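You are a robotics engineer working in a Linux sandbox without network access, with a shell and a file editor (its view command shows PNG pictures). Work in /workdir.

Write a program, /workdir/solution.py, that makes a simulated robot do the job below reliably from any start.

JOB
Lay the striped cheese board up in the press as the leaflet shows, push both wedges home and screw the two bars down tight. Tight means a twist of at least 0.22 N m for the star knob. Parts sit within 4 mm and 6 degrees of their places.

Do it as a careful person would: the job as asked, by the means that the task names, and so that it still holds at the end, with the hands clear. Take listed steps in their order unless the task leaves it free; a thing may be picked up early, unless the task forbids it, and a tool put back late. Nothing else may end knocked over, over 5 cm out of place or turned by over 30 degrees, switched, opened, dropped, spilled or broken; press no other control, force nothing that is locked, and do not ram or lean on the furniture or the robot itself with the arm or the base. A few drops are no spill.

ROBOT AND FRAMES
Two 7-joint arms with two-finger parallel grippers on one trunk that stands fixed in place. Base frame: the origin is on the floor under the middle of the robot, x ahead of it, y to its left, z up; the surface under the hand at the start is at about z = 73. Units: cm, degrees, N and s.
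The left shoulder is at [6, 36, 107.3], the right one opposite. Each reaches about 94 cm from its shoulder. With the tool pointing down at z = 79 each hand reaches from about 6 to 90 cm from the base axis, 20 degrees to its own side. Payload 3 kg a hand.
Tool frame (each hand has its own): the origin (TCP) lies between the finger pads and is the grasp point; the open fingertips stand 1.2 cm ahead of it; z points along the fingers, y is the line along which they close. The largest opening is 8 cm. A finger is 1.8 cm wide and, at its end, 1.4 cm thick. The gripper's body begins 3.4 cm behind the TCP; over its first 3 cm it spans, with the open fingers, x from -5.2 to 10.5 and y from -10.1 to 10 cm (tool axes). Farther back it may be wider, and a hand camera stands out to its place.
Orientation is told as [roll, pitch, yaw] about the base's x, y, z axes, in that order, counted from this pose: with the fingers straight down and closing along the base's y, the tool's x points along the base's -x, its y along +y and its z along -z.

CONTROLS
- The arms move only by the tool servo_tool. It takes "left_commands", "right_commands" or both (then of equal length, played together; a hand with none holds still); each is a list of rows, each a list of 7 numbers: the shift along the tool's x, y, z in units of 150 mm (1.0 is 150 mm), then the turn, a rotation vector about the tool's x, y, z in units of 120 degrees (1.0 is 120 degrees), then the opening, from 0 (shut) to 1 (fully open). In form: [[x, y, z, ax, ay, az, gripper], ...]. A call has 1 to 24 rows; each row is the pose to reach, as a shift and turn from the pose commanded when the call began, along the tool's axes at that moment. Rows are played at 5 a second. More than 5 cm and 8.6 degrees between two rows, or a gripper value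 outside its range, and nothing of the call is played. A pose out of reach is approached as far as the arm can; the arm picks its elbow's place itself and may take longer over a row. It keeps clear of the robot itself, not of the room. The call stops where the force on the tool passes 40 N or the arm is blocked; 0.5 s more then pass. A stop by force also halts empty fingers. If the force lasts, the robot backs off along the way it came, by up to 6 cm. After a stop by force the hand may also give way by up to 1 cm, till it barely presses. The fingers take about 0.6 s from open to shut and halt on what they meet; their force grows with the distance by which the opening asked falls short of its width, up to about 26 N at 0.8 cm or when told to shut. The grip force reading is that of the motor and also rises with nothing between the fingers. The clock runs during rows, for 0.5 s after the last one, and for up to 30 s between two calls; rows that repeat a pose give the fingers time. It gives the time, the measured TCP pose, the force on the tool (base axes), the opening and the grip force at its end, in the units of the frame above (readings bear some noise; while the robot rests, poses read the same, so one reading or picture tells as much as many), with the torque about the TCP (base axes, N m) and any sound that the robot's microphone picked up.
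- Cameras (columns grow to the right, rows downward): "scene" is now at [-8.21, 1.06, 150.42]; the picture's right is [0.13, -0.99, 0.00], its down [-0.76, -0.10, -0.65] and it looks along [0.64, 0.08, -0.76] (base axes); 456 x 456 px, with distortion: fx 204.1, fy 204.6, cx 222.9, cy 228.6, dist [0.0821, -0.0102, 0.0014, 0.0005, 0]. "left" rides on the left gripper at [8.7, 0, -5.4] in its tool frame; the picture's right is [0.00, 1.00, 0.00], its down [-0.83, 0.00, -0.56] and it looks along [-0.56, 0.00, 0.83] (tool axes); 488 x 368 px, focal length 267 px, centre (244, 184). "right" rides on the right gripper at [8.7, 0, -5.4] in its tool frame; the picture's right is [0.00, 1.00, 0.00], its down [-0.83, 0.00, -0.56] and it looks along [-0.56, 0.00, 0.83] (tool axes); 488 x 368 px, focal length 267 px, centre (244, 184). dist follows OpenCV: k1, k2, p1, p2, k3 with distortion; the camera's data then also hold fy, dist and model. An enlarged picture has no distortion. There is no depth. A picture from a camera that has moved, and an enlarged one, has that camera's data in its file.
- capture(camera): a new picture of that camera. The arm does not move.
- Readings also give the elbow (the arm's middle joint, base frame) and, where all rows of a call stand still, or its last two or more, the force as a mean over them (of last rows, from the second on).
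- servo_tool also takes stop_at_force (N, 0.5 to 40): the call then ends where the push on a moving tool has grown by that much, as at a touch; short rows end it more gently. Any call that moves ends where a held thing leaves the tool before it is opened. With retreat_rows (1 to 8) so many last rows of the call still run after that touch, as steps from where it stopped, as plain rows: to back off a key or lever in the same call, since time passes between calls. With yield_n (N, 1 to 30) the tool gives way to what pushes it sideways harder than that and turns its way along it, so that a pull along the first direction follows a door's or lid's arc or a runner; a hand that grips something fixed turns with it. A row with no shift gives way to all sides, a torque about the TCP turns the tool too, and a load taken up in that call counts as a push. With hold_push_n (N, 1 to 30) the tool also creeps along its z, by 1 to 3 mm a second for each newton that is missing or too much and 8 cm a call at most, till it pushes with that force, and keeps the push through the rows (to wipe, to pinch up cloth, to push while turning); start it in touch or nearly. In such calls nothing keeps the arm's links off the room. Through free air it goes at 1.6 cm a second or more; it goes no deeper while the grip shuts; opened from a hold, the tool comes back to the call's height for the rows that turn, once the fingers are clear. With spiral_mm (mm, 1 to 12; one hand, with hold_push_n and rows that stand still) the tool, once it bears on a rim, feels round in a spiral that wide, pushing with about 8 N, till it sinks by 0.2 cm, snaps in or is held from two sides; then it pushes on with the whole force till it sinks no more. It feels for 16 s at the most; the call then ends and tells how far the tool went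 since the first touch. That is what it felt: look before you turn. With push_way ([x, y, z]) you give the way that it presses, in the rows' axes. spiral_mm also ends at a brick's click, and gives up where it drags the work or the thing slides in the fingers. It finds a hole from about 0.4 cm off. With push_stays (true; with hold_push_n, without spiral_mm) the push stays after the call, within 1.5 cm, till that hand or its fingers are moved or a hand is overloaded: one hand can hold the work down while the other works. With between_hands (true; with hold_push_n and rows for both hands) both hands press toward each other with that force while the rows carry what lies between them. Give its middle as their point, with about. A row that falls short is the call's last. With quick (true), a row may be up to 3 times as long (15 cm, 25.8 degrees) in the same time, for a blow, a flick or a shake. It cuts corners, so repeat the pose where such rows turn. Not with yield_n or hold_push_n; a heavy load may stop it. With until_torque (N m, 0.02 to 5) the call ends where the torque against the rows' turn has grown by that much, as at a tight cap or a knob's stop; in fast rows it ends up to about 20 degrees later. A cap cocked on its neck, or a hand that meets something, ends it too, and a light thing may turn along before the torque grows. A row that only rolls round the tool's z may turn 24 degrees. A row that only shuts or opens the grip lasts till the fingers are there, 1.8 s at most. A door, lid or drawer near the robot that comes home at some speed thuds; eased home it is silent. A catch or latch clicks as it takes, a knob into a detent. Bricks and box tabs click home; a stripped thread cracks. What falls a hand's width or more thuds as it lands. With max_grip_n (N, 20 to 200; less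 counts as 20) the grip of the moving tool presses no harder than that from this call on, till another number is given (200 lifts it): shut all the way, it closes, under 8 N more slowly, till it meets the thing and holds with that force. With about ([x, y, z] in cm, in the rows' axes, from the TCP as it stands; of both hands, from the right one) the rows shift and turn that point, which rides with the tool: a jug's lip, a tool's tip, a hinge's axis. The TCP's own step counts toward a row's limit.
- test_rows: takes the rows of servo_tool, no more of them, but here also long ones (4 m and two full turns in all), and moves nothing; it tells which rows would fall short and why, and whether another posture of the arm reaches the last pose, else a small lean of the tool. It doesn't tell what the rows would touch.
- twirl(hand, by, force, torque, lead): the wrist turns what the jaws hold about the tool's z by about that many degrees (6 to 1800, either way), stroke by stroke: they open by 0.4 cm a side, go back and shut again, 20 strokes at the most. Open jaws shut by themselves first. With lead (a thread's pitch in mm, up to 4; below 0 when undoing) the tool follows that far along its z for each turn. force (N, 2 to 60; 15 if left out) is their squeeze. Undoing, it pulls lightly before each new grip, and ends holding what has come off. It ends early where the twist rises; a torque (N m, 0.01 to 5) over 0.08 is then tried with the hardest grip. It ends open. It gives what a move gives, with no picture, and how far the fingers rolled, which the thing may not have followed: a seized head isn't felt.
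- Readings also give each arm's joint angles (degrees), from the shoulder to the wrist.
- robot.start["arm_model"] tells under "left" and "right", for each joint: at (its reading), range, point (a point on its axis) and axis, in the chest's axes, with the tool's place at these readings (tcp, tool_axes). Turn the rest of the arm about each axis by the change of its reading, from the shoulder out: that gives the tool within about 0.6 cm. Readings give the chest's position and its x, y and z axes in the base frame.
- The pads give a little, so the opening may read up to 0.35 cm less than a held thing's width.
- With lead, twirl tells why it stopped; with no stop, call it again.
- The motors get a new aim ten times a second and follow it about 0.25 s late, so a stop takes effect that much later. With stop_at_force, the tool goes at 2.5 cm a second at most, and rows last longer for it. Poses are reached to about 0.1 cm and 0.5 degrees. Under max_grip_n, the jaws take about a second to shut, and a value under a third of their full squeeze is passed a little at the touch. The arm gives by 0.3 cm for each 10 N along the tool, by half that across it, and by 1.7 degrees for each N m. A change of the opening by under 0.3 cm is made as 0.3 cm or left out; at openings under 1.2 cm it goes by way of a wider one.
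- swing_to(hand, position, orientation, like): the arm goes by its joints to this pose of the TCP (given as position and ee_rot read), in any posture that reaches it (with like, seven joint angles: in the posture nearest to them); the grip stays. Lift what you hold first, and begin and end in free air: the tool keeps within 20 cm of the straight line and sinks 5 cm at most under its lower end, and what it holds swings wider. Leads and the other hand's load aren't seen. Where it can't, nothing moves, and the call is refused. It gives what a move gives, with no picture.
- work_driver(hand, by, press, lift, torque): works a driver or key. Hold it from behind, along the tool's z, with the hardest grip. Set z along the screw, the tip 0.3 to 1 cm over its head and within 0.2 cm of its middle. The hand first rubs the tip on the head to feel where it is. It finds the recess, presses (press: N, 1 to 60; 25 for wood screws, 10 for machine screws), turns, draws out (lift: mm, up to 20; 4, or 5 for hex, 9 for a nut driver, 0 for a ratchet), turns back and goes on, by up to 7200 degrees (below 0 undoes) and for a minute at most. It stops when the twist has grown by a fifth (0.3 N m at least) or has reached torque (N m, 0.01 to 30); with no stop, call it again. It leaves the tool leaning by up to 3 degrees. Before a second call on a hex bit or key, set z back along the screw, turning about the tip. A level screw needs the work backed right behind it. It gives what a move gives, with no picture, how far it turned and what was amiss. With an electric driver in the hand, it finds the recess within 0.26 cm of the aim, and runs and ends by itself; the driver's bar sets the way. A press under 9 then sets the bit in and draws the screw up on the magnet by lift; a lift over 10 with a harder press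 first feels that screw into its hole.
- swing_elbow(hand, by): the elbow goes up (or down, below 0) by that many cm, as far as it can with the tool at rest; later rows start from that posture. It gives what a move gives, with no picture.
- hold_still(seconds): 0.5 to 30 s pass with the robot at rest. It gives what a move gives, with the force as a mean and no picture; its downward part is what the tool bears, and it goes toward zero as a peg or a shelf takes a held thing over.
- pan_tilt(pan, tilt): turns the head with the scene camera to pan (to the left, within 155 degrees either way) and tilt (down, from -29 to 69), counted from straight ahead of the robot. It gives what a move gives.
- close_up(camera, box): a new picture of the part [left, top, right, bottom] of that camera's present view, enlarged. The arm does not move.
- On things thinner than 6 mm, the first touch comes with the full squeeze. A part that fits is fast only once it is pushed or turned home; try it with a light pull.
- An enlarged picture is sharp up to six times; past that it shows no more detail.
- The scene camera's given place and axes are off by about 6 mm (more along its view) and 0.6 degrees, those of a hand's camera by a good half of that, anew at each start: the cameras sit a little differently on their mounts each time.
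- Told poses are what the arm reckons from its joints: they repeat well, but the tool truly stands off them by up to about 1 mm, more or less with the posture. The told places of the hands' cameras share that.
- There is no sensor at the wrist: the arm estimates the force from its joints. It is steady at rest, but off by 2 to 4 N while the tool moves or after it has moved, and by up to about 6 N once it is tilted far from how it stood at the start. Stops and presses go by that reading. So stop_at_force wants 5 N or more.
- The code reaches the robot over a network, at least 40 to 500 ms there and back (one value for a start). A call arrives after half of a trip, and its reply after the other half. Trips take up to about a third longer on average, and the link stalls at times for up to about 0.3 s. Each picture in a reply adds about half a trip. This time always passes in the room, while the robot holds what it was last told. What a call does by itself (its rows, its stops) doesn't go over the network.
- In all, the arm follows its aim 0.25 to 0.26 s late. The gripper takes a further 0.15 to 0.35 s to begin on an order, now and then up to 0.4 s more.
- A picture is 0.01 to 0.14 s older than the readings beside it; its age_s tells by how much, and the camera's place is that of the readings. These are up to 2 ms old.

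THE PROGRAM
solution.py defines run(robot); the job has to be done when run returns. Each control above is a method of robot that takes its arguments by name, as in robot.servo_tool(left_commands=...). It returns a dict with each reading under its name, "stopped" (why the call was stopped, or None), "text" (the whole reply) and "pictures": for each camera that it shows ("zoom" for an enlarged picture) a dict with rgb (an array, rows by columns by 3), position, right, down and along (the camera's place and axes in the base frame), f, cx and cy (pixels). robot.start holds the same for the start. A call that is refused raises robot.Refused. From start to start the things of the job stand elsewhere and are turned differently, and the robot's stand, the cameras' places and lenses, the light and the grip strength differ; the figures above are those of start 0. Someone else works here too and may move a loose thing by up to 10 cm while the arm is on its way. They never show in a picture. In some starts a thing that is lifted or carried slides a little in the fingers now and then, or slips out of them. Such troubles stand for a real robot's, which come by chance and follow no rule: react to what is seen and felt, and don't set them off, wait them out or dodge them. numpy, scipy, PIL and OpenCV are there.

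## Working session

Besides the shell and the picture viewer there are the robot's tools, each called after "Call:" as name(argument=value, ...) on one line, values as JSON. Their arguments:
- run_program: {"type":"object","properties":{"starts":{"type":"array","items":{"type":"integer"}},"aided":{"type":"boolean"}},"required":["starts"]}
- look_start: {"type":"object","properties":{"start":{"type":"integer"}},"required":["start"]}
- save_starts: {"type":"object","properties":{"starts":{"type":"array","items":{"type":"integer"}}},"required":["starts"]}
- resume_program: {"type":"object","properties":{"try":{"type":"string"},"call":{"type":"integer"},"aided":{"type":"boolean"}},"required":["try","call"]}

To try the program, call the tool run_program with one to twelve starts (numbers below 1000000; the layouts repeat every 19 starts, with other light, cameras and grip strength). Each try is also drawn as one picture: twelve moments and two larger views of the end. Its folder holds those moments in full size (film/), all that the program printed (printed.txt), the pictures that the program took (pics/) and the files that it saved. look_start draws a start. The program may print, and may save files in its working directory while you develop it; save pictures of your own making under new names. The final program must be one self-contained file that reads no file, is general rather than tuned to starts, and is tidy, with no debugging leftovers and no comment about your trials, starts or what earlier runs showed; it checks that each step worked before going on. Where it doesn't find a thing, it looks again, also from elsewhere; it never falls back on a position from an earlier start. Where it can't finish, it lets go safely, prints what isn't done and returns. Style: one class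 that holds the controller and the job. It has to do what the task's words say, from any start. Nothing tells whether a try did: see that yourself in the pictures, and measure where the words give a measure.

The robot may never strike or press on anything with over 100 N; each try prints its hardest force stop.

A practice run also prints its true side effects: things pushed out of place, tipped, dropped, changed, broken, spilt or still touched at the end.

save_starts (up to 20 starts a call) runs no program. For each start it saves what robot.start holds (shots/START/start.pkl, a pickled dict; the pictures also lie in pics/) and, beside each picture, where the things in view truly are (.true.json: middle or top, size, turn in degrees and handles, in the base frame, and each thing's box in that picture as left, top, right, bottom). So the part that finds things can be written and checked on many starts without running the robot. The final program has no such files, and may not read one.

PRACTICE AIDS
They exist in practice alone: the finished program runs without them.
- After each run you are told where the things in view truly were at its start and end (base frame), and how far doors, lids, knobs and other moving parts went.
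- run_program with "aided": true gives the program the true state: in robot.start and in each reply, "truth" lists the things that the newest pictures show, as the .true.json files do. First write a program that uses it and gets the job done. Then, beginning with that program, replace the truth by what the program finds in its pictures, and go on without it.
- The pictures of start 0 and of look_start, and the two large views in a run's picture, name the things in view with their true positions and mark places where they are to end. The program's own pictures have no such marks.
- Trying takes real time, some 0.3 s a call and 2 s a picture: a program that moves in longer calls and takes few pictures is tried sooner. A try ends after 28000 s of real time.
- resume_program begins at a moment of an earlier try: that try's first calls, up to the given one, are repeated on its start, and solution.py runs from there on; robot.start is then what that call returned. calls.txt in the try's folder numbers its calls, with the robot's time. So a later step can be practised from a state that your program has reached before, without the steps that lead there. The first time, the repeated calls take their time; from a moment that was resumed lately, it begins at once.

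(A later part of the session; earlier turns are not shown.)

View /workdir/m.png

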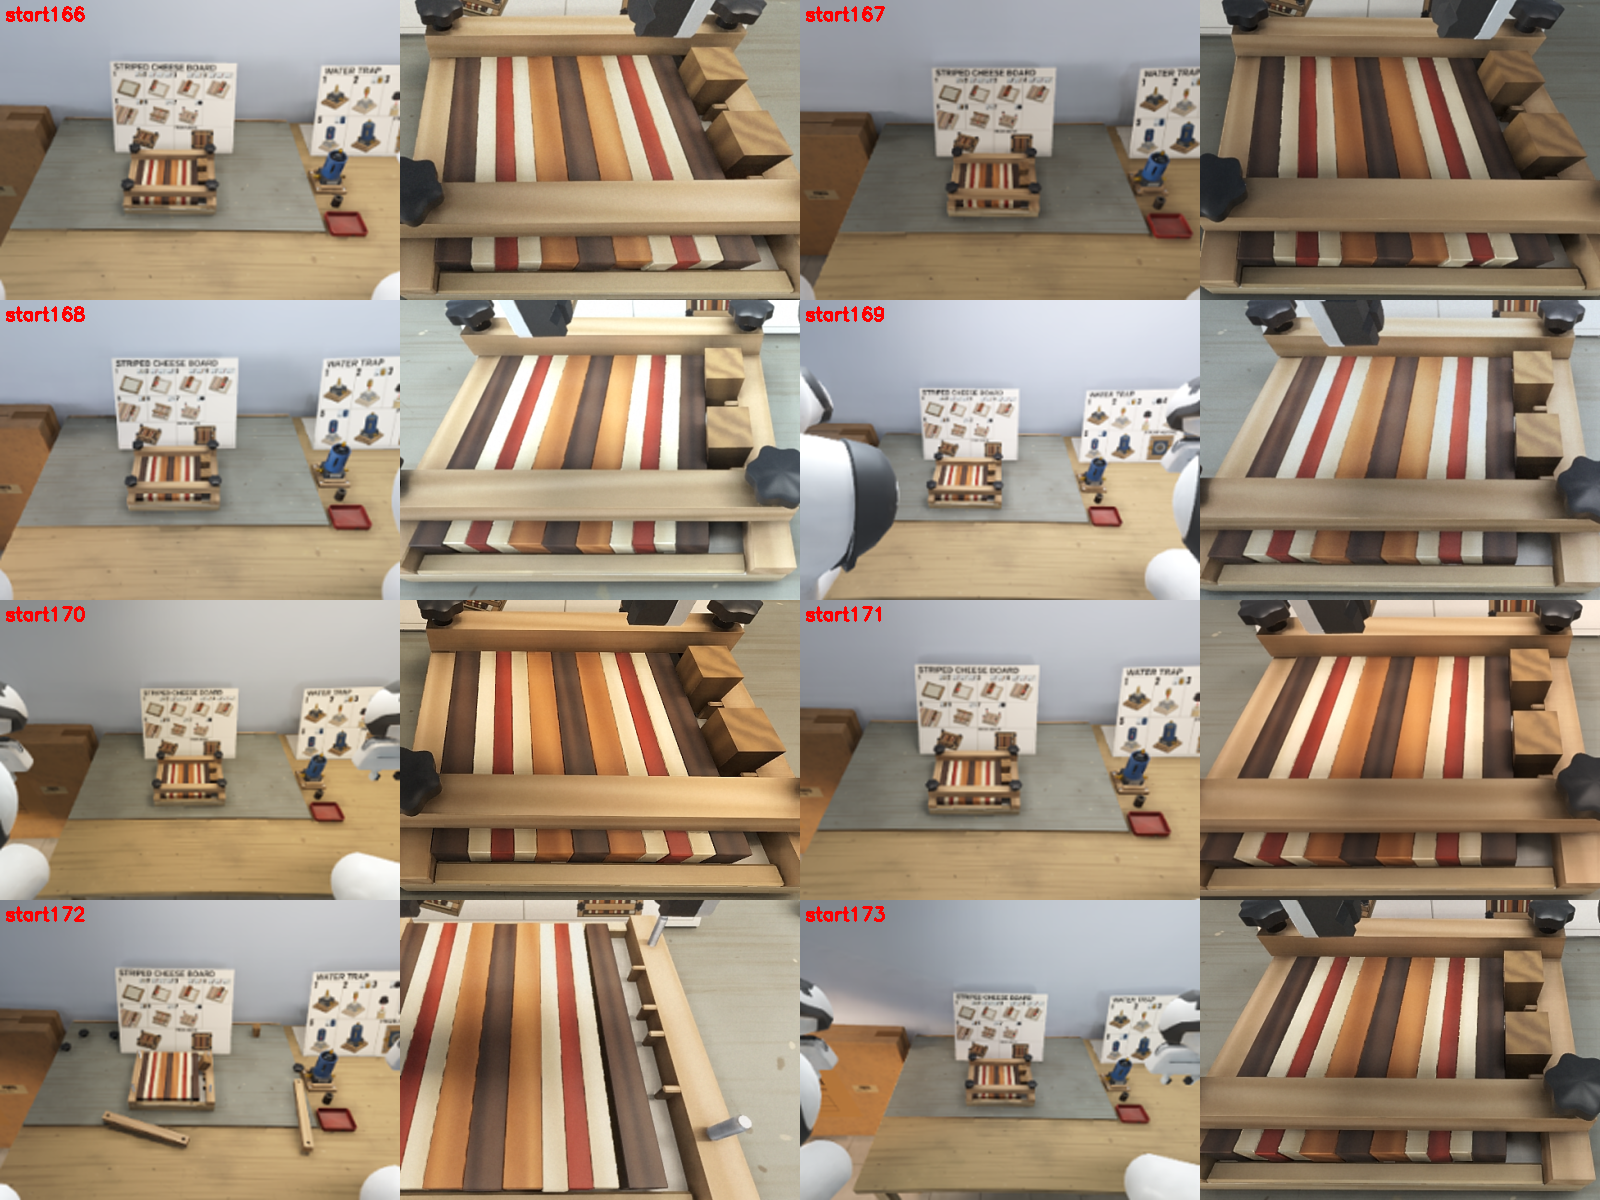

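```bash
cd /workdir && cat src/70_job.py
```

```text
    # ---------------------------------------------------------------- putting in place

    def placing(self, hand, grasp, step):
        """The tool's pose that lands a part so gripped for its step, or None if there is none."""
        if (not grasp.trusted or step.kind == "knob" and abs(grasp.grip[0, 3]) > 0.3
                or step.kind == "wedge" and abs(grasp.grip[1, 1]) < 0.95):
            return None
        tools = [self.press @ step.landing @ twin @ inverse(grasp.grip)
                 for twin in SHAPES[step.kind].twins]
        tools = [tool for tool in tools if angle_between(tool[:3, 2], -UP) < step.lean]
        for tool in sorted(tools, key=lambda tool: self.winding(hand, tool)):
            if self.comfortable(hand, tool) and self.headroom(
                    tool, grasp.width + 0.4, self.obstacles(tool[:3, 3], 22), 0.4) > -0.35:
                return tool
        return None

    def place_press(self, at):
        for part in self.seated:
            part.at = at @ inverse(self.press) @ part.at
        self.press = at

    def look_at_press(self, hand, also=()):
        """Finds the press anew, since it stands loose; gives the two views."""
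        def refined(guess):
            blockers = [moved_planes(guess @ inverse(self.press), planes)
                        for planes in self.solids(self.seated + list(also))[5:]]
            guesses = [turned(guess, UP * yaw) for yaw in (-1.5, 0, 1.5)]
            at = self.hunt(views, PRESS, guesses, (1.2, 1.2, 0), 0.23, 1, blockers)[0]
            at = self.fit(views, PRESS, at, 0.3, SLIDING, blockers)
            self.log("press", hand, at[:3, 3], turn_of(at)[2], self.support(views, PRESS, at, blockers))  # DEV
            return Record(at=at, score=self.support(views, PRESS, at, blockers))

        views = self.look_twice(hand, carry(self.press, corners((-12, -13, 0), (12, 13, 3))),
                                (0, 7, 0))
        finds = [refined(self.press)]
        if finds[0].score < 0.45:
            far = [turned(self.press, UP * yaw) for yaw in range(-30, 31, 3)]
            finds += map(refined, self.hunt(views, PRESS, far, (11, 11, 0), 0.47, 3))
        best = max(finds, key=lambda find: find.score)
        if best.score > LEAST_SCORE:
            self.place_press(best.at)
        return views

    def aim(self, step):
        """Holds the part near its landing and measures both; gives the tool's pose there."""
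        held, views = self.held, []
        above = raised(self.placing(held.hand, held, step), step.clear + 1.5)
        for aside in (-4.5, 4.5) if step.kind == "bar" else (0,):
            go = self.hover if aside else self.travel
            go(held.hand, above @ pose((0, aside, 0)))
            views.append(self.regard_load())
            load = carry(self.tool(held.hand) @ held.grip, 1.06 * held.part.shape.skin)
            ahead = carry(inverse(views[-1].camera), load)[:, 2] > 1
            mask_out(views[-1], project(views[-1], load[ahead]))
        blockers = self.solids(self.seated)[5:]
        fits = [self.fit(views, PRESS, at, 0.25, RESTING, blockers) for at in [self.press]
                + self.hunt(views, PRESS, [self.press], (0.5, 0.5, 0), 0.1, 1, blockers)]
        scores = [self.support(views, PRESS, at, blockers) for at in fits]
        at = fits[1] if scores[1] > scores[0] + 0.03 else fits[0]
        self.log("aim", held.hand, (at - self.press)[:3, 3], turn_of(at)[2], self.support(views, PRESS, at, blockers), at is fits[0])  # DEV
        if max(scores) > 0.3:
            self.place_press(at)
        else:
            self.look_at_press(OTHER[held.hand])
        return self.placing(held.hand, held, step)

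    def set_down(self, step):
        """Feels the held part down onto its landing, each further time a little beside it."""
        held, hand, tool = self.held, self.held.hand, self.aim(step)
        if tool is None:
            return
        nudge = np.array(step.nudges[step.tries % len(step.nudges)])
        step.tries += 1
        tool = turned(pose(self.press[:3, :2] @ nudge[:2]) @ tool, UP * nudge[2])
        if np.linalg.norm((tool - self.tool(hand))[:2, 3]) > 1.5:
            self.travel(hand, raised(tool, step.clear + 1.5))
        self.settle(hand, raised(tool, step.clear + 1))
        self.touch(hand, raised(tool, -0.4), 5, 0.25)
        short = self.tool(hand)[2, 3] - tool[2, 3]
        self.log("down", short, (self.tool(hand) - tool)[:2, 3], self.force(hand), self.reading["stopped"] and self.reading["stopped"][25:70])  # DEV
        before = held.grip
        if held.part.shape.ends or self.width(hand) < 0.8:
            self.regard_load()
        if (short > 0.5 or abs(turn_of(held.grip @ inverse(before))[1]) > 2
                or step.kind == "wedge" and not self.start_wedge(hand)
                or step.kind == "knob" and not self.start_thread(hand)):
            self.move(hand, raised(self.tool(hand), step.clear + 1.5 - short), 1.0)
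            held.trusted = step.tries % 4 > 0
            return
        held.part.at = self.tool(hand) @ held.grip
        if step.kind != "knob":
            self.let_go(hand, 0.55)
        self.finish(hand, held.part, step)

    def on_track(self, part, step):
        """Whether a part lies rightly turned between its landing and its seat."""
        at = inverse(self.press) @ part.at
        offset = (at - step.seat)[:3, 3]
        if step.kind == "knob":
            return np.linalg.norm(offset[:2]) < 0.8 and abs(offset[2]) < 1 and at[2, 2] > 0.85
        track = np.array([[step.seat[:3, 3], step.landing[:3, 3] + 0.01]])
        return (off_lines(at[None, :3, 3], track).min() < (0.7 if step.kind == "bar" else 0.35)
                and any(close(step.seat, at @ twin, 3, 10) for twin in part.shape.twins))

    def in_seat(self, part, step):
        offset = (part.at - self.press @ step.seat)[:3, 3]
        miss = abs(offset[2]) if step.kind in ("bar", "knob") else np.linalg.norm(offset)
        return part.score > 0.3 and miss < 0.35 and self.on_track(part, step)

    def pose_at_press(self, hand, place):
        """A hand, this one if it can, and its pose at a place in the press, closing along x."""
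        for hand, yaw in itertools.product((hand, OTHER[hand]), (-90, 90)):
            tool = self.press @ self.hand_pose(place, yaw * SIDE[hand])
            if self.comfortable(hand, tool):
                return hand, tool
        raise RuntimeError("the press is out of reach")

    def push_strip(self, hand, step):
        """Slides a strip against the others with the flanks of both fingers."""
        flank = SHAPES[step.kind].half[1] + 0.9
        begin, end = max(step.landing[1, 3] - flank - 0.5, -9.65), step.seat[1, 3] - flank
        hand, tool = self.pose_at_press(hand, (0, begin, FINGERTIP + 0.5))
        way = self.press[:3, 1]
        self.opening[hand] = 5.2
        self.travel(hand, raised(tool, 4))
        self.settle(hand, raised(tool, 2.2))
        self.touch(hand, tool, 7, 0.45)
        tool = self.tool(hand)
        self.touch(hand, pose(way * (end - begin + 0.12)) @ tool, 6, 0.25)
        self.log("pushed", hand, carry(inverse(self.press), self.tool(hand)[:3, 3]) - (0, end, 1.72), self.force(hand), bool(self.reading["stopped"]))  # DEV
        eased = pose(-0.25 * way) @ self.tool(hand)
        self.play(hand, [eased] + self.line(hand, eased, raised(eased, 4), 1.5))

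    def press_wedge(self, hand, step):
        """Pushes a wedge down with the shut fingers till it sinks no more."""
        hand, tool = self.pose_at_press(hand, step.seat[:3, 3] + UP * (WEDGE.half[2] + FINGERTIP))
        self.opening[hand] = 0
        self.travel(hand, raised(tool, 3.5))
        self.touch(hand, tool, 5, 0.25)
        for force in (20, 30, 30, 30):
            height = self.tool(hand)[2, 3]
            self.play(hand, [self.tool(hand)] * 10, hold_push_n=force)
            self.log("wedge", force, (self.tool(hand) - tool)[:3, 3], self.force(hand))  # DEV
            if force == 30 and height - self.tool(hand)[2, 3] < 0.08:
                break
        self.move(hand, raised(tool, 5), 1.0)

    def start_wedge(self, hand):
        """Pushes the held wedge into its pocket, so that it cannot tip; True if it went in."""
        start = self.tool(hand)
        self.touch(hand, raised(start, -2.1), 33, 0.25)
        self.log("started", (self.tool(hand) - start)[:3, 3], self.force(hand), self.reading["stopped"])  # DEV
        return self.tool(hand)[2, 3] < start[2, 3] - 0.5

    def start_thread(self, hand):
        """Turns the held knob a little way down its stud; True if it then withstands a pull."""
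        start = self.tool(hand)
        axis = pose((start @ self.held.grip)[:3, 3])
        self.play(hand, [axis @ spin(-UP * angle) @ inverse(axis) @ start
                         for angle in (0, *range(0, 121, 8))], hold_push_n=5)
        self.log("started", (self.tool(hand) - start)[:3, 3], self.force(hand), self.reading["stopped"])  # DEV
        self.move(hand, raised(self.tool(hand), 0.15), 0.1)
        start = self.tool(hand); self.log("eased", self.force(hand))  # DEV
        holds = self.touch(hand, raised(self.tool(hand), 1.4), 6, 0.07)
        self.log("pulled", holds, (self.tool(hand) - start)[:3, 3], self.force(hand), self.reading["stopped"])  # DEV
        return holds and self.width(hand) > 3

    def twirl(self, hand, angle, squeeze):
        """Turns the knob between the fingers unless its twist rises; gives how far they rolled."""
        self.held = None
        self.reading = self.robot.twirl(hand=hand, by=angle, force=squeeze, torque=TWIST, lead=LEAD)
        self.log("twirl", self.reading["fingers rolled"], carry(inverse(self.press), self.tool(hand)[:3, 3]), self.reading[hand + "_joint angles"][2], self.reading["stopped"])  # DEV
        return self.reading["fingers rolled"]

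    def run_down(self, hand):
        """Spins the held knob most of the way down its stud and leaves it."""
        for _ in range(2):
            self.twirl(hand, RUN_DOWN / 2, 15)
        self.let_go(hand)

    def wring(self, hand):
        """Turns a knob on with the hardest grip till the fingers slip; True if it felt tight."""
        idle, twists = self.twist(hand), []
        self.jaws(hand, 0, max_grip_n=200)
        while len(twists) < 8 and self.width(hand) > 3:
            self.move(hand, turned(self.tool(hand), -9 * UP))
            twists.append(self.twist(hand) - idle)
            if len(twists) >= 3 and np.mean(twists[-3:]) > TIGHT:
                self.log("wrung", idle, np.array(twists))  # DEV
                return True
        self.log("not wrung", idle, np.array(twists))  # DEV
        return False

    def turn_tight(self, hand):
        """Turns the knob between the fingers tight; gives how far it went, or None if it failed."""
        rolled = 0
        for _ in range(6):
            rolled += self.twirl(hand, 360, 30)
            if self.wring(hand):
                return rolled
            if self.width(hand) < 3:
                break
        return None

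    def tighten(self, step):
        """Takes a knob on its stud by two flats and turns it tight; gives by how much it went."""
        hand, part = self.nearest_hand(self.press @ step.seat), step.part
        self.straighten(hand)
        part.at = pose((self.press @ step.seat)[:3, 3])
        if self.inspect(part) < 0.3 or not self.on_track(part, step):
            self.look_at_press(hand)
            part.at = self.press @ step.seat
        tool = min((self.hand_pose(np.r_[part.at[:2, 3], (self.press @ step.seat)[2, 3] + 0.8],
                                   bearing(part.at[:3, 0]) + yaw) for yaw in range(0, 360, 60)),
                   key=lambda tool: self.winding(hand, tool))
        self.opening[hand] = 5.4
        self.travel(hand, raised(tool, 3.5))
        self.settle(hand, raised(tool, 3))
        self.touch(hand, tool, 7, 0.45)
        if self.tool(hand)[2, 3] > tool[2, 3] + 0.6:
            self.move(hand, raised(tool, 4), 1.0)
            raise InterruptedError("the fingers find no room round a knob")
        give = self.turn_tight(hand)
        self.let_go(hand)
        return give

    def go_round_knobs(self, steps):
        """Tightens the knobs in turn till none gives any more, since each loads its neighbour."""
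        firm = 0
        for step in steps * 6:
            give = None
            with self.patience():
                give = self.tighten(step)
            firm = firm + 1 if give is not None and give < 45 else 0
            if firm == len(steps):
                return
        raise RuntimeError("a knob does not stay tight")

    def finish(self, hand, part, step):
        """Takes a landed part the rest of its way, then looks whether it sits in its seat."""
        self.lost = step.part = part
        part.at = self.press @ step.landing
        self.loose.append(part)
        try:
            if step.kind == "knob" and self.held:
                self.run_down(hand)
            elif step.kind == "knob":
                self.tighten(step)
            elif step.kind == "wedge":
                self.press_wedge(hand, step)
            elif step.kind != "bar":
                self.push_strip(hand, step)
            part.at = self.press @ step.seat
            hand = min(SIDE, key=lambda hand: np.linalg.norm((self.tool(hand) - part.at)[:3, 3]))
            views = self.look_at_press(hand, [part])
        finally:
            self.loose.pop()
        part.at = self.press @ step.seat
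        found = self.refound(views, part)
        self.log("confirm", step.kind, (found.at - part.at)[:3, 3], turn_of(inverse(part.at) @ found.at), found.score, self.truth_error(part))  # DEV
        if not self.in_seat(found, step):
            self.inspect(found)
        if self.in_seat(found, step):
            self.seated.append(part)
            self.lost, step.done = None, True
        elif found.score > 0.3:
            self.loose.append(found)
            self.lost, self.stray = None, found

    # ---------------------------------------------------------------- the job

    @staticmethod
    def plan():
        """The leaflet's steps: where in the press each part is set down, and where it ends."""
        def step(kind, seat, beside, clear, lean, nudges, depth=None):
            return Record(kind=kind, seat=seat, landing=pose(beside) @ seat, clear=clear, lean=lean,
                          nudges=[(0, 0, 0)] * 2 + nudges, depth=depth or SHAPES[kind].depth,
                          tries=0, drags=0, searched=False, part=None, done=False)

        along = [(x, 0, 0) for x in (0.12, -0.12, 0.24, -0.24)]
        around = [(x, y, 0) for radius in (0.12, 0.22, 0.32)
                  for x, y in circle(radius, 4)[[0, 2, 1, 3]]]
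        edges = FENCE - np.cumsum([2 * SHAPES[kind].half[1] for kind in PATTERN])
        seats = [pose(SHAPES[kind].half * (0, 1, 1) + (0, edge, 0))
                 for kind, edge in zip(PATTERN, edges)]
        steps = [step(kind, seat, (0, -1.9, 0), 2.4, 14, along)
                 for kind, seat in zip(PATTERN[:-1], seats)]
        steps += [step(PATTERN[-1], seats[-1], (0, -0.25, 0.75), 1.9, 4, along, 0.75)]
        steps += [step("wedge", pose((x, -9.8, 2.3), turn(UP * -90)), UP * 1.5, 1.2, 26, along)
                  for x in (3.3, -3.3)]
        steps += [step("bar", pose((x, 0, 3.4), turn(UP * 90)), UP * 0, 3.5, 14,
                       [(0, 0, 0.4), (0, 0, -0.4)] + around) for x, _ in STUDS[::2]]
        steps += [step("knob", pose((*STUDS[k], 5.75)), UP * 0.62, 0.7, 5, around)
                  for k in range(4)]
        return steps

    def advance(self, step):
        """Does the next thing that brings a step nearer to its end."""
        self.log("joints", *[np.round(self.reading[h + "_joint angles"][:3]) for h in SIDE])  # DEV
        if self.held:
            if self.placing(self.held.hand, self.held, step) is None:
                self.change_grip(step)
            else:
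                self.set_down(step)
        elif self.lost or not self.lying(step.kind):
            self.search_again(step.kind, self.lost.at if self.lost else self.press)
            if not self.lying(step.kind):
                if step.searched:
                    raise RuntimeError(f"no {step.kind} is to be found")
                step.searched, self.decoys = True, []
            on_press = [part for part in self.lying(step.kind) if self.over_press(part.at)]
            self.lost, self.stray = None, on_press[0] if on_press else None
        else:
            self.take_up(step)

    def carry_out(self, step):
        self.log("STEP", step.kind, step.seat[:3, 3])  # DEV
        for _ in range(45):
            pause = self.troubled or not self.held
            with self.patience():
                for hand in SIDE if pause else ():
                    self.straighten(hand)
                self.advance(step)
            if self.held and self.width(self.held.hand) < 0.8:
                self.lost, self.lost.at = self.held.part, self.tool(self.held.hand)
                self.held = None
            if step.done:
                self.checkpoint()  # DEV
                return
            if self.reading["t"] > TIME_CAP: break  # DEV
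        raise RuntimeError(f"a {step.kind} will not go to its place")

    def clear_hands(self):
        """Lowers what is held till it rests, lets go and parks both hands."""
        if self.held:
            hand = self.held.hand
            with contextlib.suppress(self.robot.Refused):
                self.touch(hand, raised(self.tool(hand), BENCH - self.tool(hand)[2, 3]), 6, 0.5)
                self.let_go(hand)
        for hand in SIDE if self.clutter is not None else ():
            with contextlib.suppress(InterruptedError, self.robot.Refused):
                self.park(hand)

    def get_ready(self):
        if self.restore(): return  # DEV
        for pans in ((0, 20, -20), (-10, 10, -35), (15, -15, 35)):
            with self.patience():
                return self.get_to_know_bench(pans)
        raise RuntimeError("the cameras do not make out the press")

    def run(self):
        steps = self.plan()
        self.steps = steps  # DEV
        try:
            self.get_ready()
            self.checkpoint()  # DEV
            for step in steps:
                if step.done or not WANTED(self, step): continue  # DEV
                if len(self.seated) >= STOP_AFTER: raise RuntimeError("enough")  # DEV
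                self.carry_out(step)
            self.go_round_knobs(steps[-4:])
        except Exception as trouble:
            import traceback; self.log(traceback.format_exc())  # DEV
            left = [step.kind + " strip" * (step.kind in PATTERN)
                    for step in steps if not step.done]
            print(f"Stopped: {trouble}. Not done: {', '.join(left + ['tightening'])}.")
        self.clear_hands()
```

```bash
cd /workdir && cat src/05_const.py && cat src/30_motion.py
```

```text
UP = np.array([0.0, 0.0, 1.0])
SIDE = {"left": 1, "right": -1}

# The robot.
FINGERS_DOWN = np.diag([-1.0, 1.0, -1.0])
CAMERA_MOUNT = np.array([[0, -0.8263, -0.5632, 8.7], [1, 0, 0, 0],
                         [0, -0.5632, 0.8263, -5.4], [0, 0, 0, 1]])
FINGERTIP = 1.22
WIDEST = 8.0
PAD_GIVE = 0.07
FOLDED, WRIST_REACH = 23.5, 71.6
MID_ROLL = -45
PARKED_JOINTS = [-22, -35, 0, 149, 0, 66, -22]

# The press, about the middle of its floor.
FENCE = 11.2
PRESS_FOOT = 2.72
STUD_TOP = 5.2
STUDS = [(8.22, 12.27), (8.22, -12.27), (-8.22, 12.27), (-8.22, -12.27)]
LEAD = 1.25
RUN_DOWN = 1480
TWIST = 0.3
TIGHT = 0.25

# How firmly a fit is held at its first pose, along and about the base axes.
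FREE = (0, 0, 0, 0, 0, 0)
LEVEL = (0, 0, 0, 1e6, 1e6, 0)
SLIDING = (0, 0, 1e7, 1e6, 1e6, 0)
RESTING = (600, 600, 1e7, 1e6, 1e6, 20)
IN_FINGERS = (300, 3e3, 1e3, 1e3, 3, 100)
DAMPING = np.array([20, 20, 20, 0.05, 0.05, 0.05])
BENCH = 73.0
OVERHEAD = BENCH + 31

# The leaflet's order of the strips, from the plain rail to the pockets.
PATTERN = ["brown", "cream", "red", "cream", "orange", "brown",
           "orange", "cream", "red", "cream", "brown"]
COUNTS = Counter(PATTERN, wedge=2, bar=2, knob=4)
BEAMS = ("brown", "orange", "cream", "red", "bar")

# Upper faces in balanced light: log of the lightness L + 16, and a and b as shares of it.
TINTS = {"brown": (3.95, 0.18, 0.23), "orange": (4.3, 0.26, 0.54), "cream": (4.62, 0.0, 0.14),
         "red": (4.08, 0.62, 0.45), "bar": (4.47, 0.07, 0.27), "wedge": (4.22, 0.13, 0.37),
         "knob": (3.6, 0.02, -0.01)}
SHADING = (1, 0.03, 0.15)
RAIL_COLOUR = np.array([207.0, 180.0, 142.0])
LEAST_SCORE = 0.36
SURE_SCORE = 0.58
CLEAR_SCORE = 0.7
MOUNT_STIFFNESS = (500, 500, 200, 500, 500, 500)

class CheeseBoardJob:
    """Controls both arms and does the job."""

    def __init__(self, robot):
        self.robot = robot
        self.reading = robot.start
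        self.opening = {hand: min(robot.start[hand + "_gripper_width"], WIDEST) for hand in SIDE}
        chest = pose(robot.start["chest position"], np.transpose(robot.start["chest axes"]))
        self.shoulder = {hand: carry(chest, (6, 36 * side, 0)) for hand, side in SIDE.items()}
        self.whole_picture = {hand: robot.capture(camera=hand)["pictures"][hand] for hand in SIDE}
        self.mount_error = {}
        self.balance = {}
        self.press = self.ground = self.ground_tree = self.far_edge = self.clutter = None
        self.leaflets, self.decoys = np.zeros((0, 3)), []
        self.loose, self.seated, self.blocked = [], [], []
        self.held = self.stray = self.lost = None
        self.troubled = False
        self.chance = np.random.default_rng(0)

    @contextlib.contextmanager
    def patience(self):
        """Ends an attempt that meets a setback, so that another one can follow."""
        self.troubled = False
        try:
            yield
        except (InterruptedError, self.robot.Refused) as trouble:
            print(f"Trying again: {trouble}")
            self.log("TROUBLE", trouble)  # DEV
            self.troubled = True

    # ---------------------------------------------------------------- moving

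    def tool(self, hand):
        axes = Rotation.from_euler("xyz", self.reading[hand + "_ee_rot"], degrees=True)
        return pose(self.reading[hand + "_position"], axes.as_matrix() @ FINGERS_DOWN)

    def width(self, hand):
        return self.reading[hand + "_gripper_width"]

    def force(self, hand):
        return np.array(self.reading[hand + "_force"])

    def twist(self, hand):
        return self.reading[hand + "_ft_torque"][2]

    @staticmethod
    def hand_pose(place, yaw, lean=(0, 0, 0)):
        """Fingers down, turned by yaw, then leant by a level rotation vector."""
        return pose(place, turn(lean) @ turn(UP * yaw) @ FINGERS_DOWN)

    def heading(self, hand, tool, near=MID_ROLL):
        """A pose's yaw, unwound as the last joint has to take it, its lean and that joint."""
        lean = swing(-UP, tool[:3, 2])
        yaw = bearing(-turn(-lean) @ tool[:3, 0])
        outward = bearing(tool[:3, 3] - 20.7 * tool[:3, 2] - self.shoulder[hand])
        joint = wrap(SIDE[hand] * (yaw - outward) - near) + near
        return outward + SIDE[hand] * joint, lean, joint

    def winding(self, hand, tool):
        """How far a pose takes the last joint from the middle of its range."""
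        return abs(self.heading(hand, tool)[2] - MID_ROLL)

    def stretch(self, hand, tool):
        """How far the wrist has to be from the shoulder for a pose."""
        flange = tool[:3, 3] - 20.7 * tool[:3, 2] - self.shoulder[hand]
        along = flange @ tool[:3, 2]
        return np.hypot(along, np.linalg.norm(flange - along * tool[:3, 2]) - 8.8)

    def line(self, hand, start, goal, step=4.0):
        """Poses from start to goal, a row apart; a wide turn goes the way the last joint can."""
        roll = self.reading[hand + "_joint angles"][6]
        yaw_a, lean_a, joint = self.heading(hand, start, roll)
        shift = goal[:3, 3] - start[:3, 3]
        slight = close(raised(start, shift[2]), goal, 15, 30)
        yaw_b, lean_b, _ = self.heading(hand, goal, joint if slight else MID_ROLL)
        angle = abs(yaw_b - yaw_a) + np.linalg.norm(lean_b - lean_a)
        count = 1 + int(max(np.linalg.norm(shift) / step, angle / min(8.4, 6 + step / 2, 6 * step)))
        return [self.hand_pose(start[:3, 3] + shift * k, yaw_a + (yaw_b - yaw_a) * k,
                               lean_a + (lean_b - lean_a) * k)
                for k in np.arange(1, count + 1) / count]

    def play(self, hand, poses, **options):
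        """Runs through the poses; False if the robot stopped or fell short on the way."""
        while poses:
            poses = self.line(hand, self.tool(hand), poses[0], 4.8) + poses[1:]
            now, poses = poses[:24], poses[24:]
            steps = [inverse(self.tool(hand)) @ goal for goal in now]
            rows = [np.r_[s[:3, 3] / 15, turn_of(s) / 120, self.opening[hand] / WIDEST].tolist()
                    for s in steps]
            self.reading = self.robot.servo_tool(**{hand + "_commands": rows}, **options)
            if self.reading["stopped"] or not close(self.tool(hand), now[-1], 1.0, 3):
                return False
        return True

    def move(self, hand, goal, step=4.0, **options):
        return self.play(hand, self.line(hand, self.tool(hand), goal, step), **options)

    def settle(self, hand, goal):
        """Goes to a pose in free air and takes out what error is left."""
        for _ in range(3):
            if not close(self.tool(hand), goal, 0.04, 0.18):
                self.move(hand, goal, 1.5)
        if not close(self.tool(hand), goal, 0.3, 1.5):
            raise InterruptedError(f"the {hand} arm falls short")

    def jaws(self, hand, opening, **options):
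        """Sets the opening, a second time if a stop has halted the fingers."""
        self.opening[hand] = float(np.clip(opening, 0, WIDEST))
        for _ in range(2):
            if self.play(hand, [self.tool(hand)] * 3, **options):
                break

    def rest(self, hand, goal):
        """Goes to a pose in free air and waits for the picture to stand still."""
        return self.play(hand, self.line(hand, self.tool(hand), goal) + [goal])

    def within_reach(self, hand, tool, spare=2.0):
        """The pose, moved toward the shoulder or away from it as far as it has to be."""
        inward = unit((self.shoulder[hand] - tool[:3, 3]) * (1, 1, 0))
        stretch = self.stretch(hand, tool)
        excess = stretch - np.clip(stretch, FOLDED + spare, WRIST_REACH - spare)
        return pose(inward * excess) @ tool
```

```bash
cd /workdir && ls runs/042_start172/pics/*.png | tail -40 | xargs -n1 basename | tr '\n' ' '; python3 - <<'E'
import glob,cv2,numpy as np
fs=sorted(glob.glob('/workdir/runs/042_start172/pics/*.png'))[-24:]
ims=[]
for f in fs:
    im=cv2.resize(cv2.imread(f),(400,300))
    cv2.putText(im,f.split('/')[-1],(5,20),0,0.6,(0,0,255),2)
    ims.append(im)
cv2.imwrite('/workdir/m.png',np.vstack([np.hstack(ims[i:i+4]) for i in range(0,24,4)]))
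E
```

```text
693_right.png 700_right.png 702_right.png 710_right.png 717_right.png 724_right.png 731_right.png 737_zoom.png 739_zoom.png 741_right.png 749_right.png 751_right.png 758_right.png 765_right.png 772_right.png 779_right.png 785_zoom.png 787_zoom.png 789_right.png 797_right.png 799_right.png 806_right.png 812_right.png 819_right.png 826_right.png 832_zoom.png 834_zoom.png 837_right.png 844_right.png 846_right.png 853_right.png 860_right.png 867_right.png 874_right.png 880_zoom.png 882_zoom.png 885_right.png 892_right.png 894_right.png 901_right.png 
```

View /workdir/m.png

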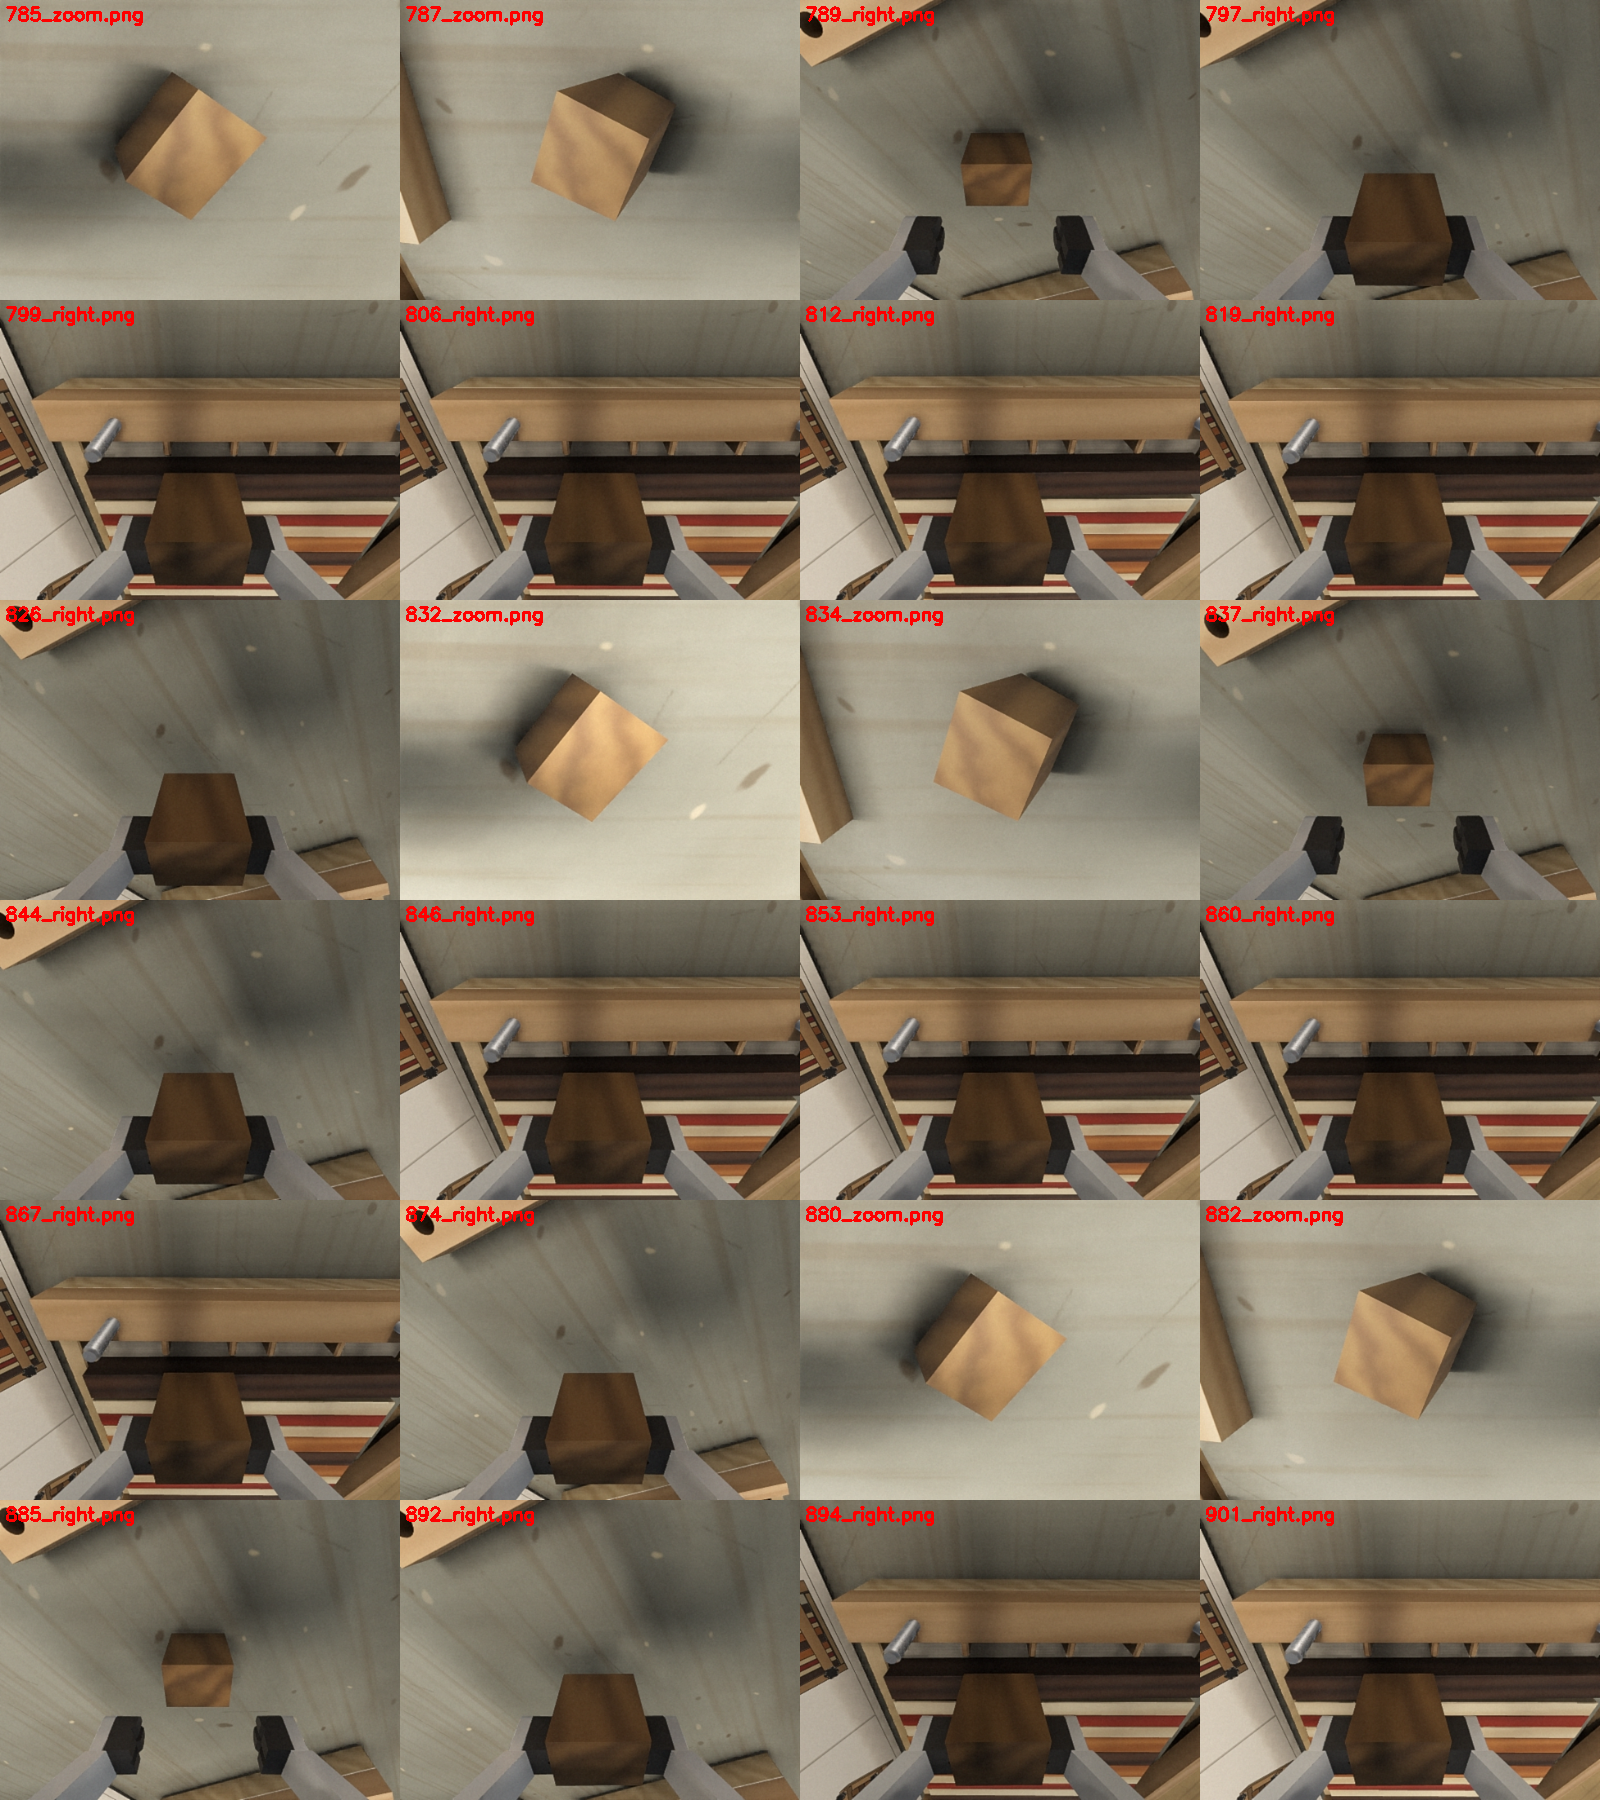

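```bash
cd /workdir && cp solution.py final_041.py && cp -r src src_042 && ls runs/042_start172/pics/*.png | xargs -n1 basename | tail -110 | head -50 | tr '\n' ' '; echo; sed -n 395,485p runs/042_start172/calls.txt | awk '{printf "%s %s %s | ", $1,$2,$4}'; echo; grep -n "def touch" -A22 src/*.py | cut -d- -f3- ; grep -n "def let_go" -A22 src/*.py | cut -d- -f3-; cat src/20_shapes.py
```

```text
371_zoom.png 373_right.png 380_right.png 382_right.png 388_right.png 398_zoom.png 400_zoom.png 403_zoom.png 405_zoom.png 407_right.png 414_right.png 416_right.png 421_right.png 433_zoom.png 435_zoom.png 437_zoom.png 439_zoom.png 441_right.png 449_right.png 451_right.png 456_right.png 468_zoom.png 470_zoom.png 473_zoom.png 475_zoom.png 477_left.png 484_left.png 487_left.png 493_left.png 503_zoom.png 505_zoom.png 507_zoom.png 509_zoom.png 512_left.png 519_left.png 521_left.png 526_left.png 538_zoom.png 540_zoom.png 543_zoom.png 545_zoom.png 547_zoom.png 549_zoom.png 551_right.png 558_right.png 560_right.png 568_right.png 575_right.png 582_right.png 589_right.png 
395 557.1 close_up | 396 559.1 servo_tool | 397 559.2 close_up | 398 562.5 servo_tool | 399 562.6 capture | 400 563.6 servo_tool | 401 564.3 servo_tool | 402 565.0 servo_tool | 403 566.8 servo_tool | 404 568.4 servo_tool | 405 570.3 servo_tool | 406 570.4 capture | 407 574.6 servo_tool | 408 574.7 capture | 409 575.6 servo_tool | 410 576.3 servo_tool | 411 577.1 servo_tool | 412 581.1 servo_tool | 413 581.2 capture | 414 582.8 servo_tool | 415 584.4 servo_tool | 416 588.7 servo_tool | 417 589.7 servo_tool | 418 590.4 servo_tool | 419 591.2 servo_tool | 420 592.9 servo_tool | 421 595.7 servo_tool | 422 597.0 servo_tool | 423 600.8 servo_tool | 424 600.9 close_up | 425 602.9 servo_tool | 426 602.9 close_up | 427 607.8 servo_tool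 | 428 609.8 servo_tool | 429 609.8 close_up | 430 611.6 servo_tool | 431 611.6 close_up | 432 617.4 servo_tool | 433 617.4 capture | 434 618.4 servo_tool | 435 619.2 servo_tool | 436 619.9 servo_tool | 437 621.7 servo_tool | 438 623.2 servo_tool | 439 625.1 servo_tool | 440 625.2 capture | 441 630.7 servo_tool | 442 631.4 servo_tool | 443 631.5 capture | 444 632.4 servo_tool | 445 633.1 servo_tool | 446 633.9 servo_tool | 447 637.8 servo_tool | 448 637.9 capture | 449 639.7 servo_tool | 450 641.3 servo_tool | 451 645.4 servo_tool | 452 646.4 servo_tool | 453 647.1 servo_tool | 454 648.7 servo_tool | 455 652.0 servo_tool | 456 653.3 servo_tool | 457 657.1 servo_tool | 458 657.2 close_up | 459 659.2 servo_tool | 460 659.2 close_up | 461 662.4 servo_tool | 462 662.4 close_up | 463 664.4 servo_tool | 464 664.4 close_up | 465 667.0 servo_tool | 466 667.0 capture | 467 668.2 servo_tool | 468 668.9 servo_tool | 469 669.8 servo_tool | 470 671.6 servo_tool | 471 673.3 servo_tool | 472 675.2 servo_tool | 473 675.3 capture | 474 679.0 servo_tool | 475 679.0 capture | 476 680.0 servo_tool | 477 680.7 servo_tool | 478 681.5 servo_tool | 479 685.1 servo_tool | 480 685.2 capture | 481 687.0 servo_tool | 482 688.6 servo_tool | 483 692.5 servo_tool | 484 693.5 servo_tool | 485 694.2 servo_tool | 
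src/60_room.py:97:    def touch(self, hand, goal, force=6, step=0.3):
        """Moves gently toward a pose; True if the hand met something on the way."""
        return not self.move(hand, goal, step, stop_at_force=force)

    def let_go(self, hand, by=1.0):
        """Opens a little and draws the fingers out along themselves, then upward."""
        self.jaws(hand, self.width(hand) + by)
        self.held = None
        self.move(hand, raised(self.tool(hand) @ pose((0, 0, -2)), 2.5), 1.0)
src/60_room.py:101:    def let_go(self, hand, by=1.0):
        """Opens a little and draws the fingers out along themselves, then upward."""
        self.jaws(hand, self.width(hand) + by)
        self.held = None
        self.move(hand, raised(self.tool(hand) @ pose((0, 0, -2)), 2.5), 1.0)

def press_shape():
    """The press about the middle of its floor: strips lie along x, the pockets are at -y."""
    shapes = [prism([(-13.66, 0), (-10.76, 0), (-11.03, 1.95), (-13.66, 1.95)],
                    -12.45, 12.45, (1, 2, 0)),
              block((-12.45, FENCE, 0), (12.45, 13.64, 1.88)),
              block((11.14, -10.76, 0), (12.45, FENCE, 1.02)),
              block((-12.45, -10.76, 0), (-11.14, FENCE, 0.53))]
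    shapes += [block((x - 0.22, -11.05, 0), (x + 0.22, -10, 1.85)) for x in (-5.4, -1.2, 1.2, 5.4)]
    shapes += [prism(circle(0.37, 12) + stud, 1.9, STUD_TOP - 0.1, spacing=0.4) for stud in STUDS]
    press = joined(shapes + [block((-12.45, -13.64, -2.2), (12.45, 13.64, 0))])
    floor = [(x, y, 0) for x in range(-10, 11) for y in range(-10, 11)]
    press.skin = np.vstack([press.edges[:, 0], press.points, floor])
    x, y, z = np.abs(press.edges[:, 0].T)
    press.edges = press.edges[(z > 0.05) | ((x < 12) & (y < 13))]
    return press


def part_shape(body, half, look_alikes, twins, stances, ups, offset, depth):
    """A loose part.

    In its look-alike poses it is hard to tell from itself, in its twin poses it serves as well.
    A stance is a frame in which it can be taken from above, across y. It lies still with any of
    its ups pointing up. The offset and depth tell how far from its middle and how far below its
    top the fingertips should take it.
    """
    edges = body.edges[:, 0]
    skin = thinned(np.vstack([body.points, edges, edges * (1, 0, 1), edges * (1, 1, 0)]), 0.5)
    return Record(**vars(body), skin=skin, hull=planes_of(corners(-np.array(half), half)),
                  half=np.array(half), look_alikes=look_alikes, twins=twins, stances=stances,
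                  ups=np.array(ups), offset=offset, depth=depth, ends=(), fine=body, tips=body)


def bore(radius, x, z):
    """Edge samples round the mouth of a hole in the upper or lower face of a part."""
    edges = prism(circle(radius, 10)[::-1] + (x, 0), -abs(z), abs(z)).edges
    return edges[np.isclose(edges[:, 0, 2], z)]


def beam_shape(size, offset, holes=()):
    """A strip or bar lies along x; the edges at its two ends tell it from other long things.

    In the fingers only a short piece of it is in view, so its edges also come finely sampled.
    """
    half = np.array(size) / 2
    beam, fine = block(-half, half, 1.3), block(-half, half, 0.45)
    mouths = [bore(0.47, x, z) for x in holes for z in (-half[2], half[2])]
    beam.edges, fine.edges = (np.vstack([body.edges] + mouths) for body in (beam, fine))
    crosswise = beam.edges[np.abs(beam.edges[:, 1, 0]) < 0.3]
    stances = [frame for frame in QUARTER_TURNS if frame[0, 0]]
    twins = [frame for frame in stances if frame[1, 1] or half[1] == half[2]]
    ups = [frame[:3, 2] for frame in stances]
    shape = part_shape(beam, half, [pose(), spin((90, 0, 0))], twins, stances, ups, offset, 1.7)
    shape.ends = [Record(solids=beam.solids, edges=crosswise[crosswise[:, 0, 0] * way > 0])
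                  for way in (-1, 1)]
    shape.fine, shape.tips = fine, Record(solids=beam.solids, edges=crosswise)
    return shape


def wedge_shape():
    """The wedge stands on its thin, chamfered end; its sloped face looks along +x."""
    layers = ((-1.55, 1.55, 1.8, 2.3), (-1.55, 0.9, 1.8, -2.0), (-1.35, 0.66, 1.6, -2.3))
    wedge = polyhedron(np.array([(x, y, z) for back, front, half, z in layers
                                 for x in (back, front) for y in (-half, half)]), 0.55)
    core = pose((-0.17, 0, 0), turn((0, 4.1, 0)))
    look_alikes = [core @ frame @ inverse(core) for frame in QUARTER_TURNS if frame[2, 2]]
    ups = [-face[:3] for face in wedge.solids[0] if np.abs(face[:3]).max() > 0.95]
    return part_shape(wedge, (1.55, 1.8, 2.3), look_alikes, [pose()], QUARTER_TURNS, ups, 0, 1.9)


def knob_shape():
    """The knob stands on its hub, with a lobe along x."""
    star = circle(1, 36) * (1.8 + 0.185 * np.cos(np.arange(36) * np.pi / 3))[:, None]
    head = prism(star, 0.08, 0.98, spacing=2)
    head.solids = prism(circle(1.6, 12), 0.08, 0.98).solids
    head.edges = head.edges[np.abs(head.edges[:, 1, 2]) < 0.01]
    knob = joined([head, prism(circle(0.9, 12), -1.15, 0.08)])
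    rim_by_rim = np.argsort(knob.edges[:, 0, 2].round(2), kind="stable")
    knob.edges = np.vstack([knob.edges[rim_by_rim], bore(0.39, 0, -1.15)])
    twins = [spin(UP * yaw) for yaw in range(0, 360, 60)]
    stances = [spin(UP * yaw) @ spin((0, pitch, 0)) for pitch in range(0, 360, 90)
               for yaw in range(0, 360, 30 if pitch % 180 else 60)]
    look_alikes = [pose(), pose(1.06 * UP, turn((180, 0, 0)))]
    ups = [UP, -UP] + [turn(UP * yaw) @ turn((roll, 0, 0)) @ UP
                       for roll in (51, 72, 93) for yaw in range(0, 360, 30)]
    return part_shape(knob, (1.9, 1.78, 1.15), look_alikes, twins, stances, ups, 0, 1.5)


def hand_pieces(opening):
    """Corners, in the tool's frame, of the convex pieces of a hand: four of fingers, then more."""
    def slabs(*layers):
        return np.vstack([corners((-x, low, z), (x, high, z)) for x, low, high, z in layers])

    pad = opening / 2
    finger = [slabs((0.9, pad, pad + 1.4, FINGERTIP), (0.9, pad, pad + 1.4, -0.6)),
              slabs((1, pad + 0.6, pad + 1.4, -0.6), (1.1, pad + 0.6, pad + 2.55, -2.6),
                    (1.1, pad + 0.6, pad + 2.55, -3.4))]
    return finger + [piece * (1, -1, 1) for piece in finger] + [
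        slabs((1.6, -9.2, 9.2, -3.4), (2.2, -10.2, 10.2, -4.6), (3, -10.4, 10.4, -10.5)),
        corners((-5.4, -2, -8.5), (-2, 2, -4.3)),
        np.array([(x, y, z) for y in (-2.2, 2.2) for x, z in (
            (3, -9), (7.4, -6), (9.7, -4.7), (11.4, -7.2), (11.4, -9), (3, -13))]),
        prism(circle(4.9, 8), -17, -10.5).points, prism(circle(8, 8), -31, -17).points]


@functools.lru_cache(None)
def hand_shape(opening):
    pieces = hand_pieces(opening)
    return Record(solids=[(piece, planes_of(piece)) for piece in pieces],
                  fingers=np.vstack(pieces[:4]), body=np.vstack(pieces[4:7]))


QUARTER_TURNS = [pose(axes=axes) for axes in Rotation.create_group("O").as_matrix().round()]
PRESS = press_shape()
WIDE, NARROW = beam_shape((22, 2.2, 2.2), 4.5), beam_shape((22, 1.4, 2.2), 4.5)
BAR = beam_shape((27.2, 2.6, 2.4), 6.2, holes=(-12.27, 12.27))
WEDGE, KNOB = wedge_shape(), knob_shape()
SHAPES = {"brown": WIDE, "orange": WIDE, "cream": NARROW, "red": NARROW,
          "bar": BAR, "wedge": WEDGE, "knob": KNOB}
```

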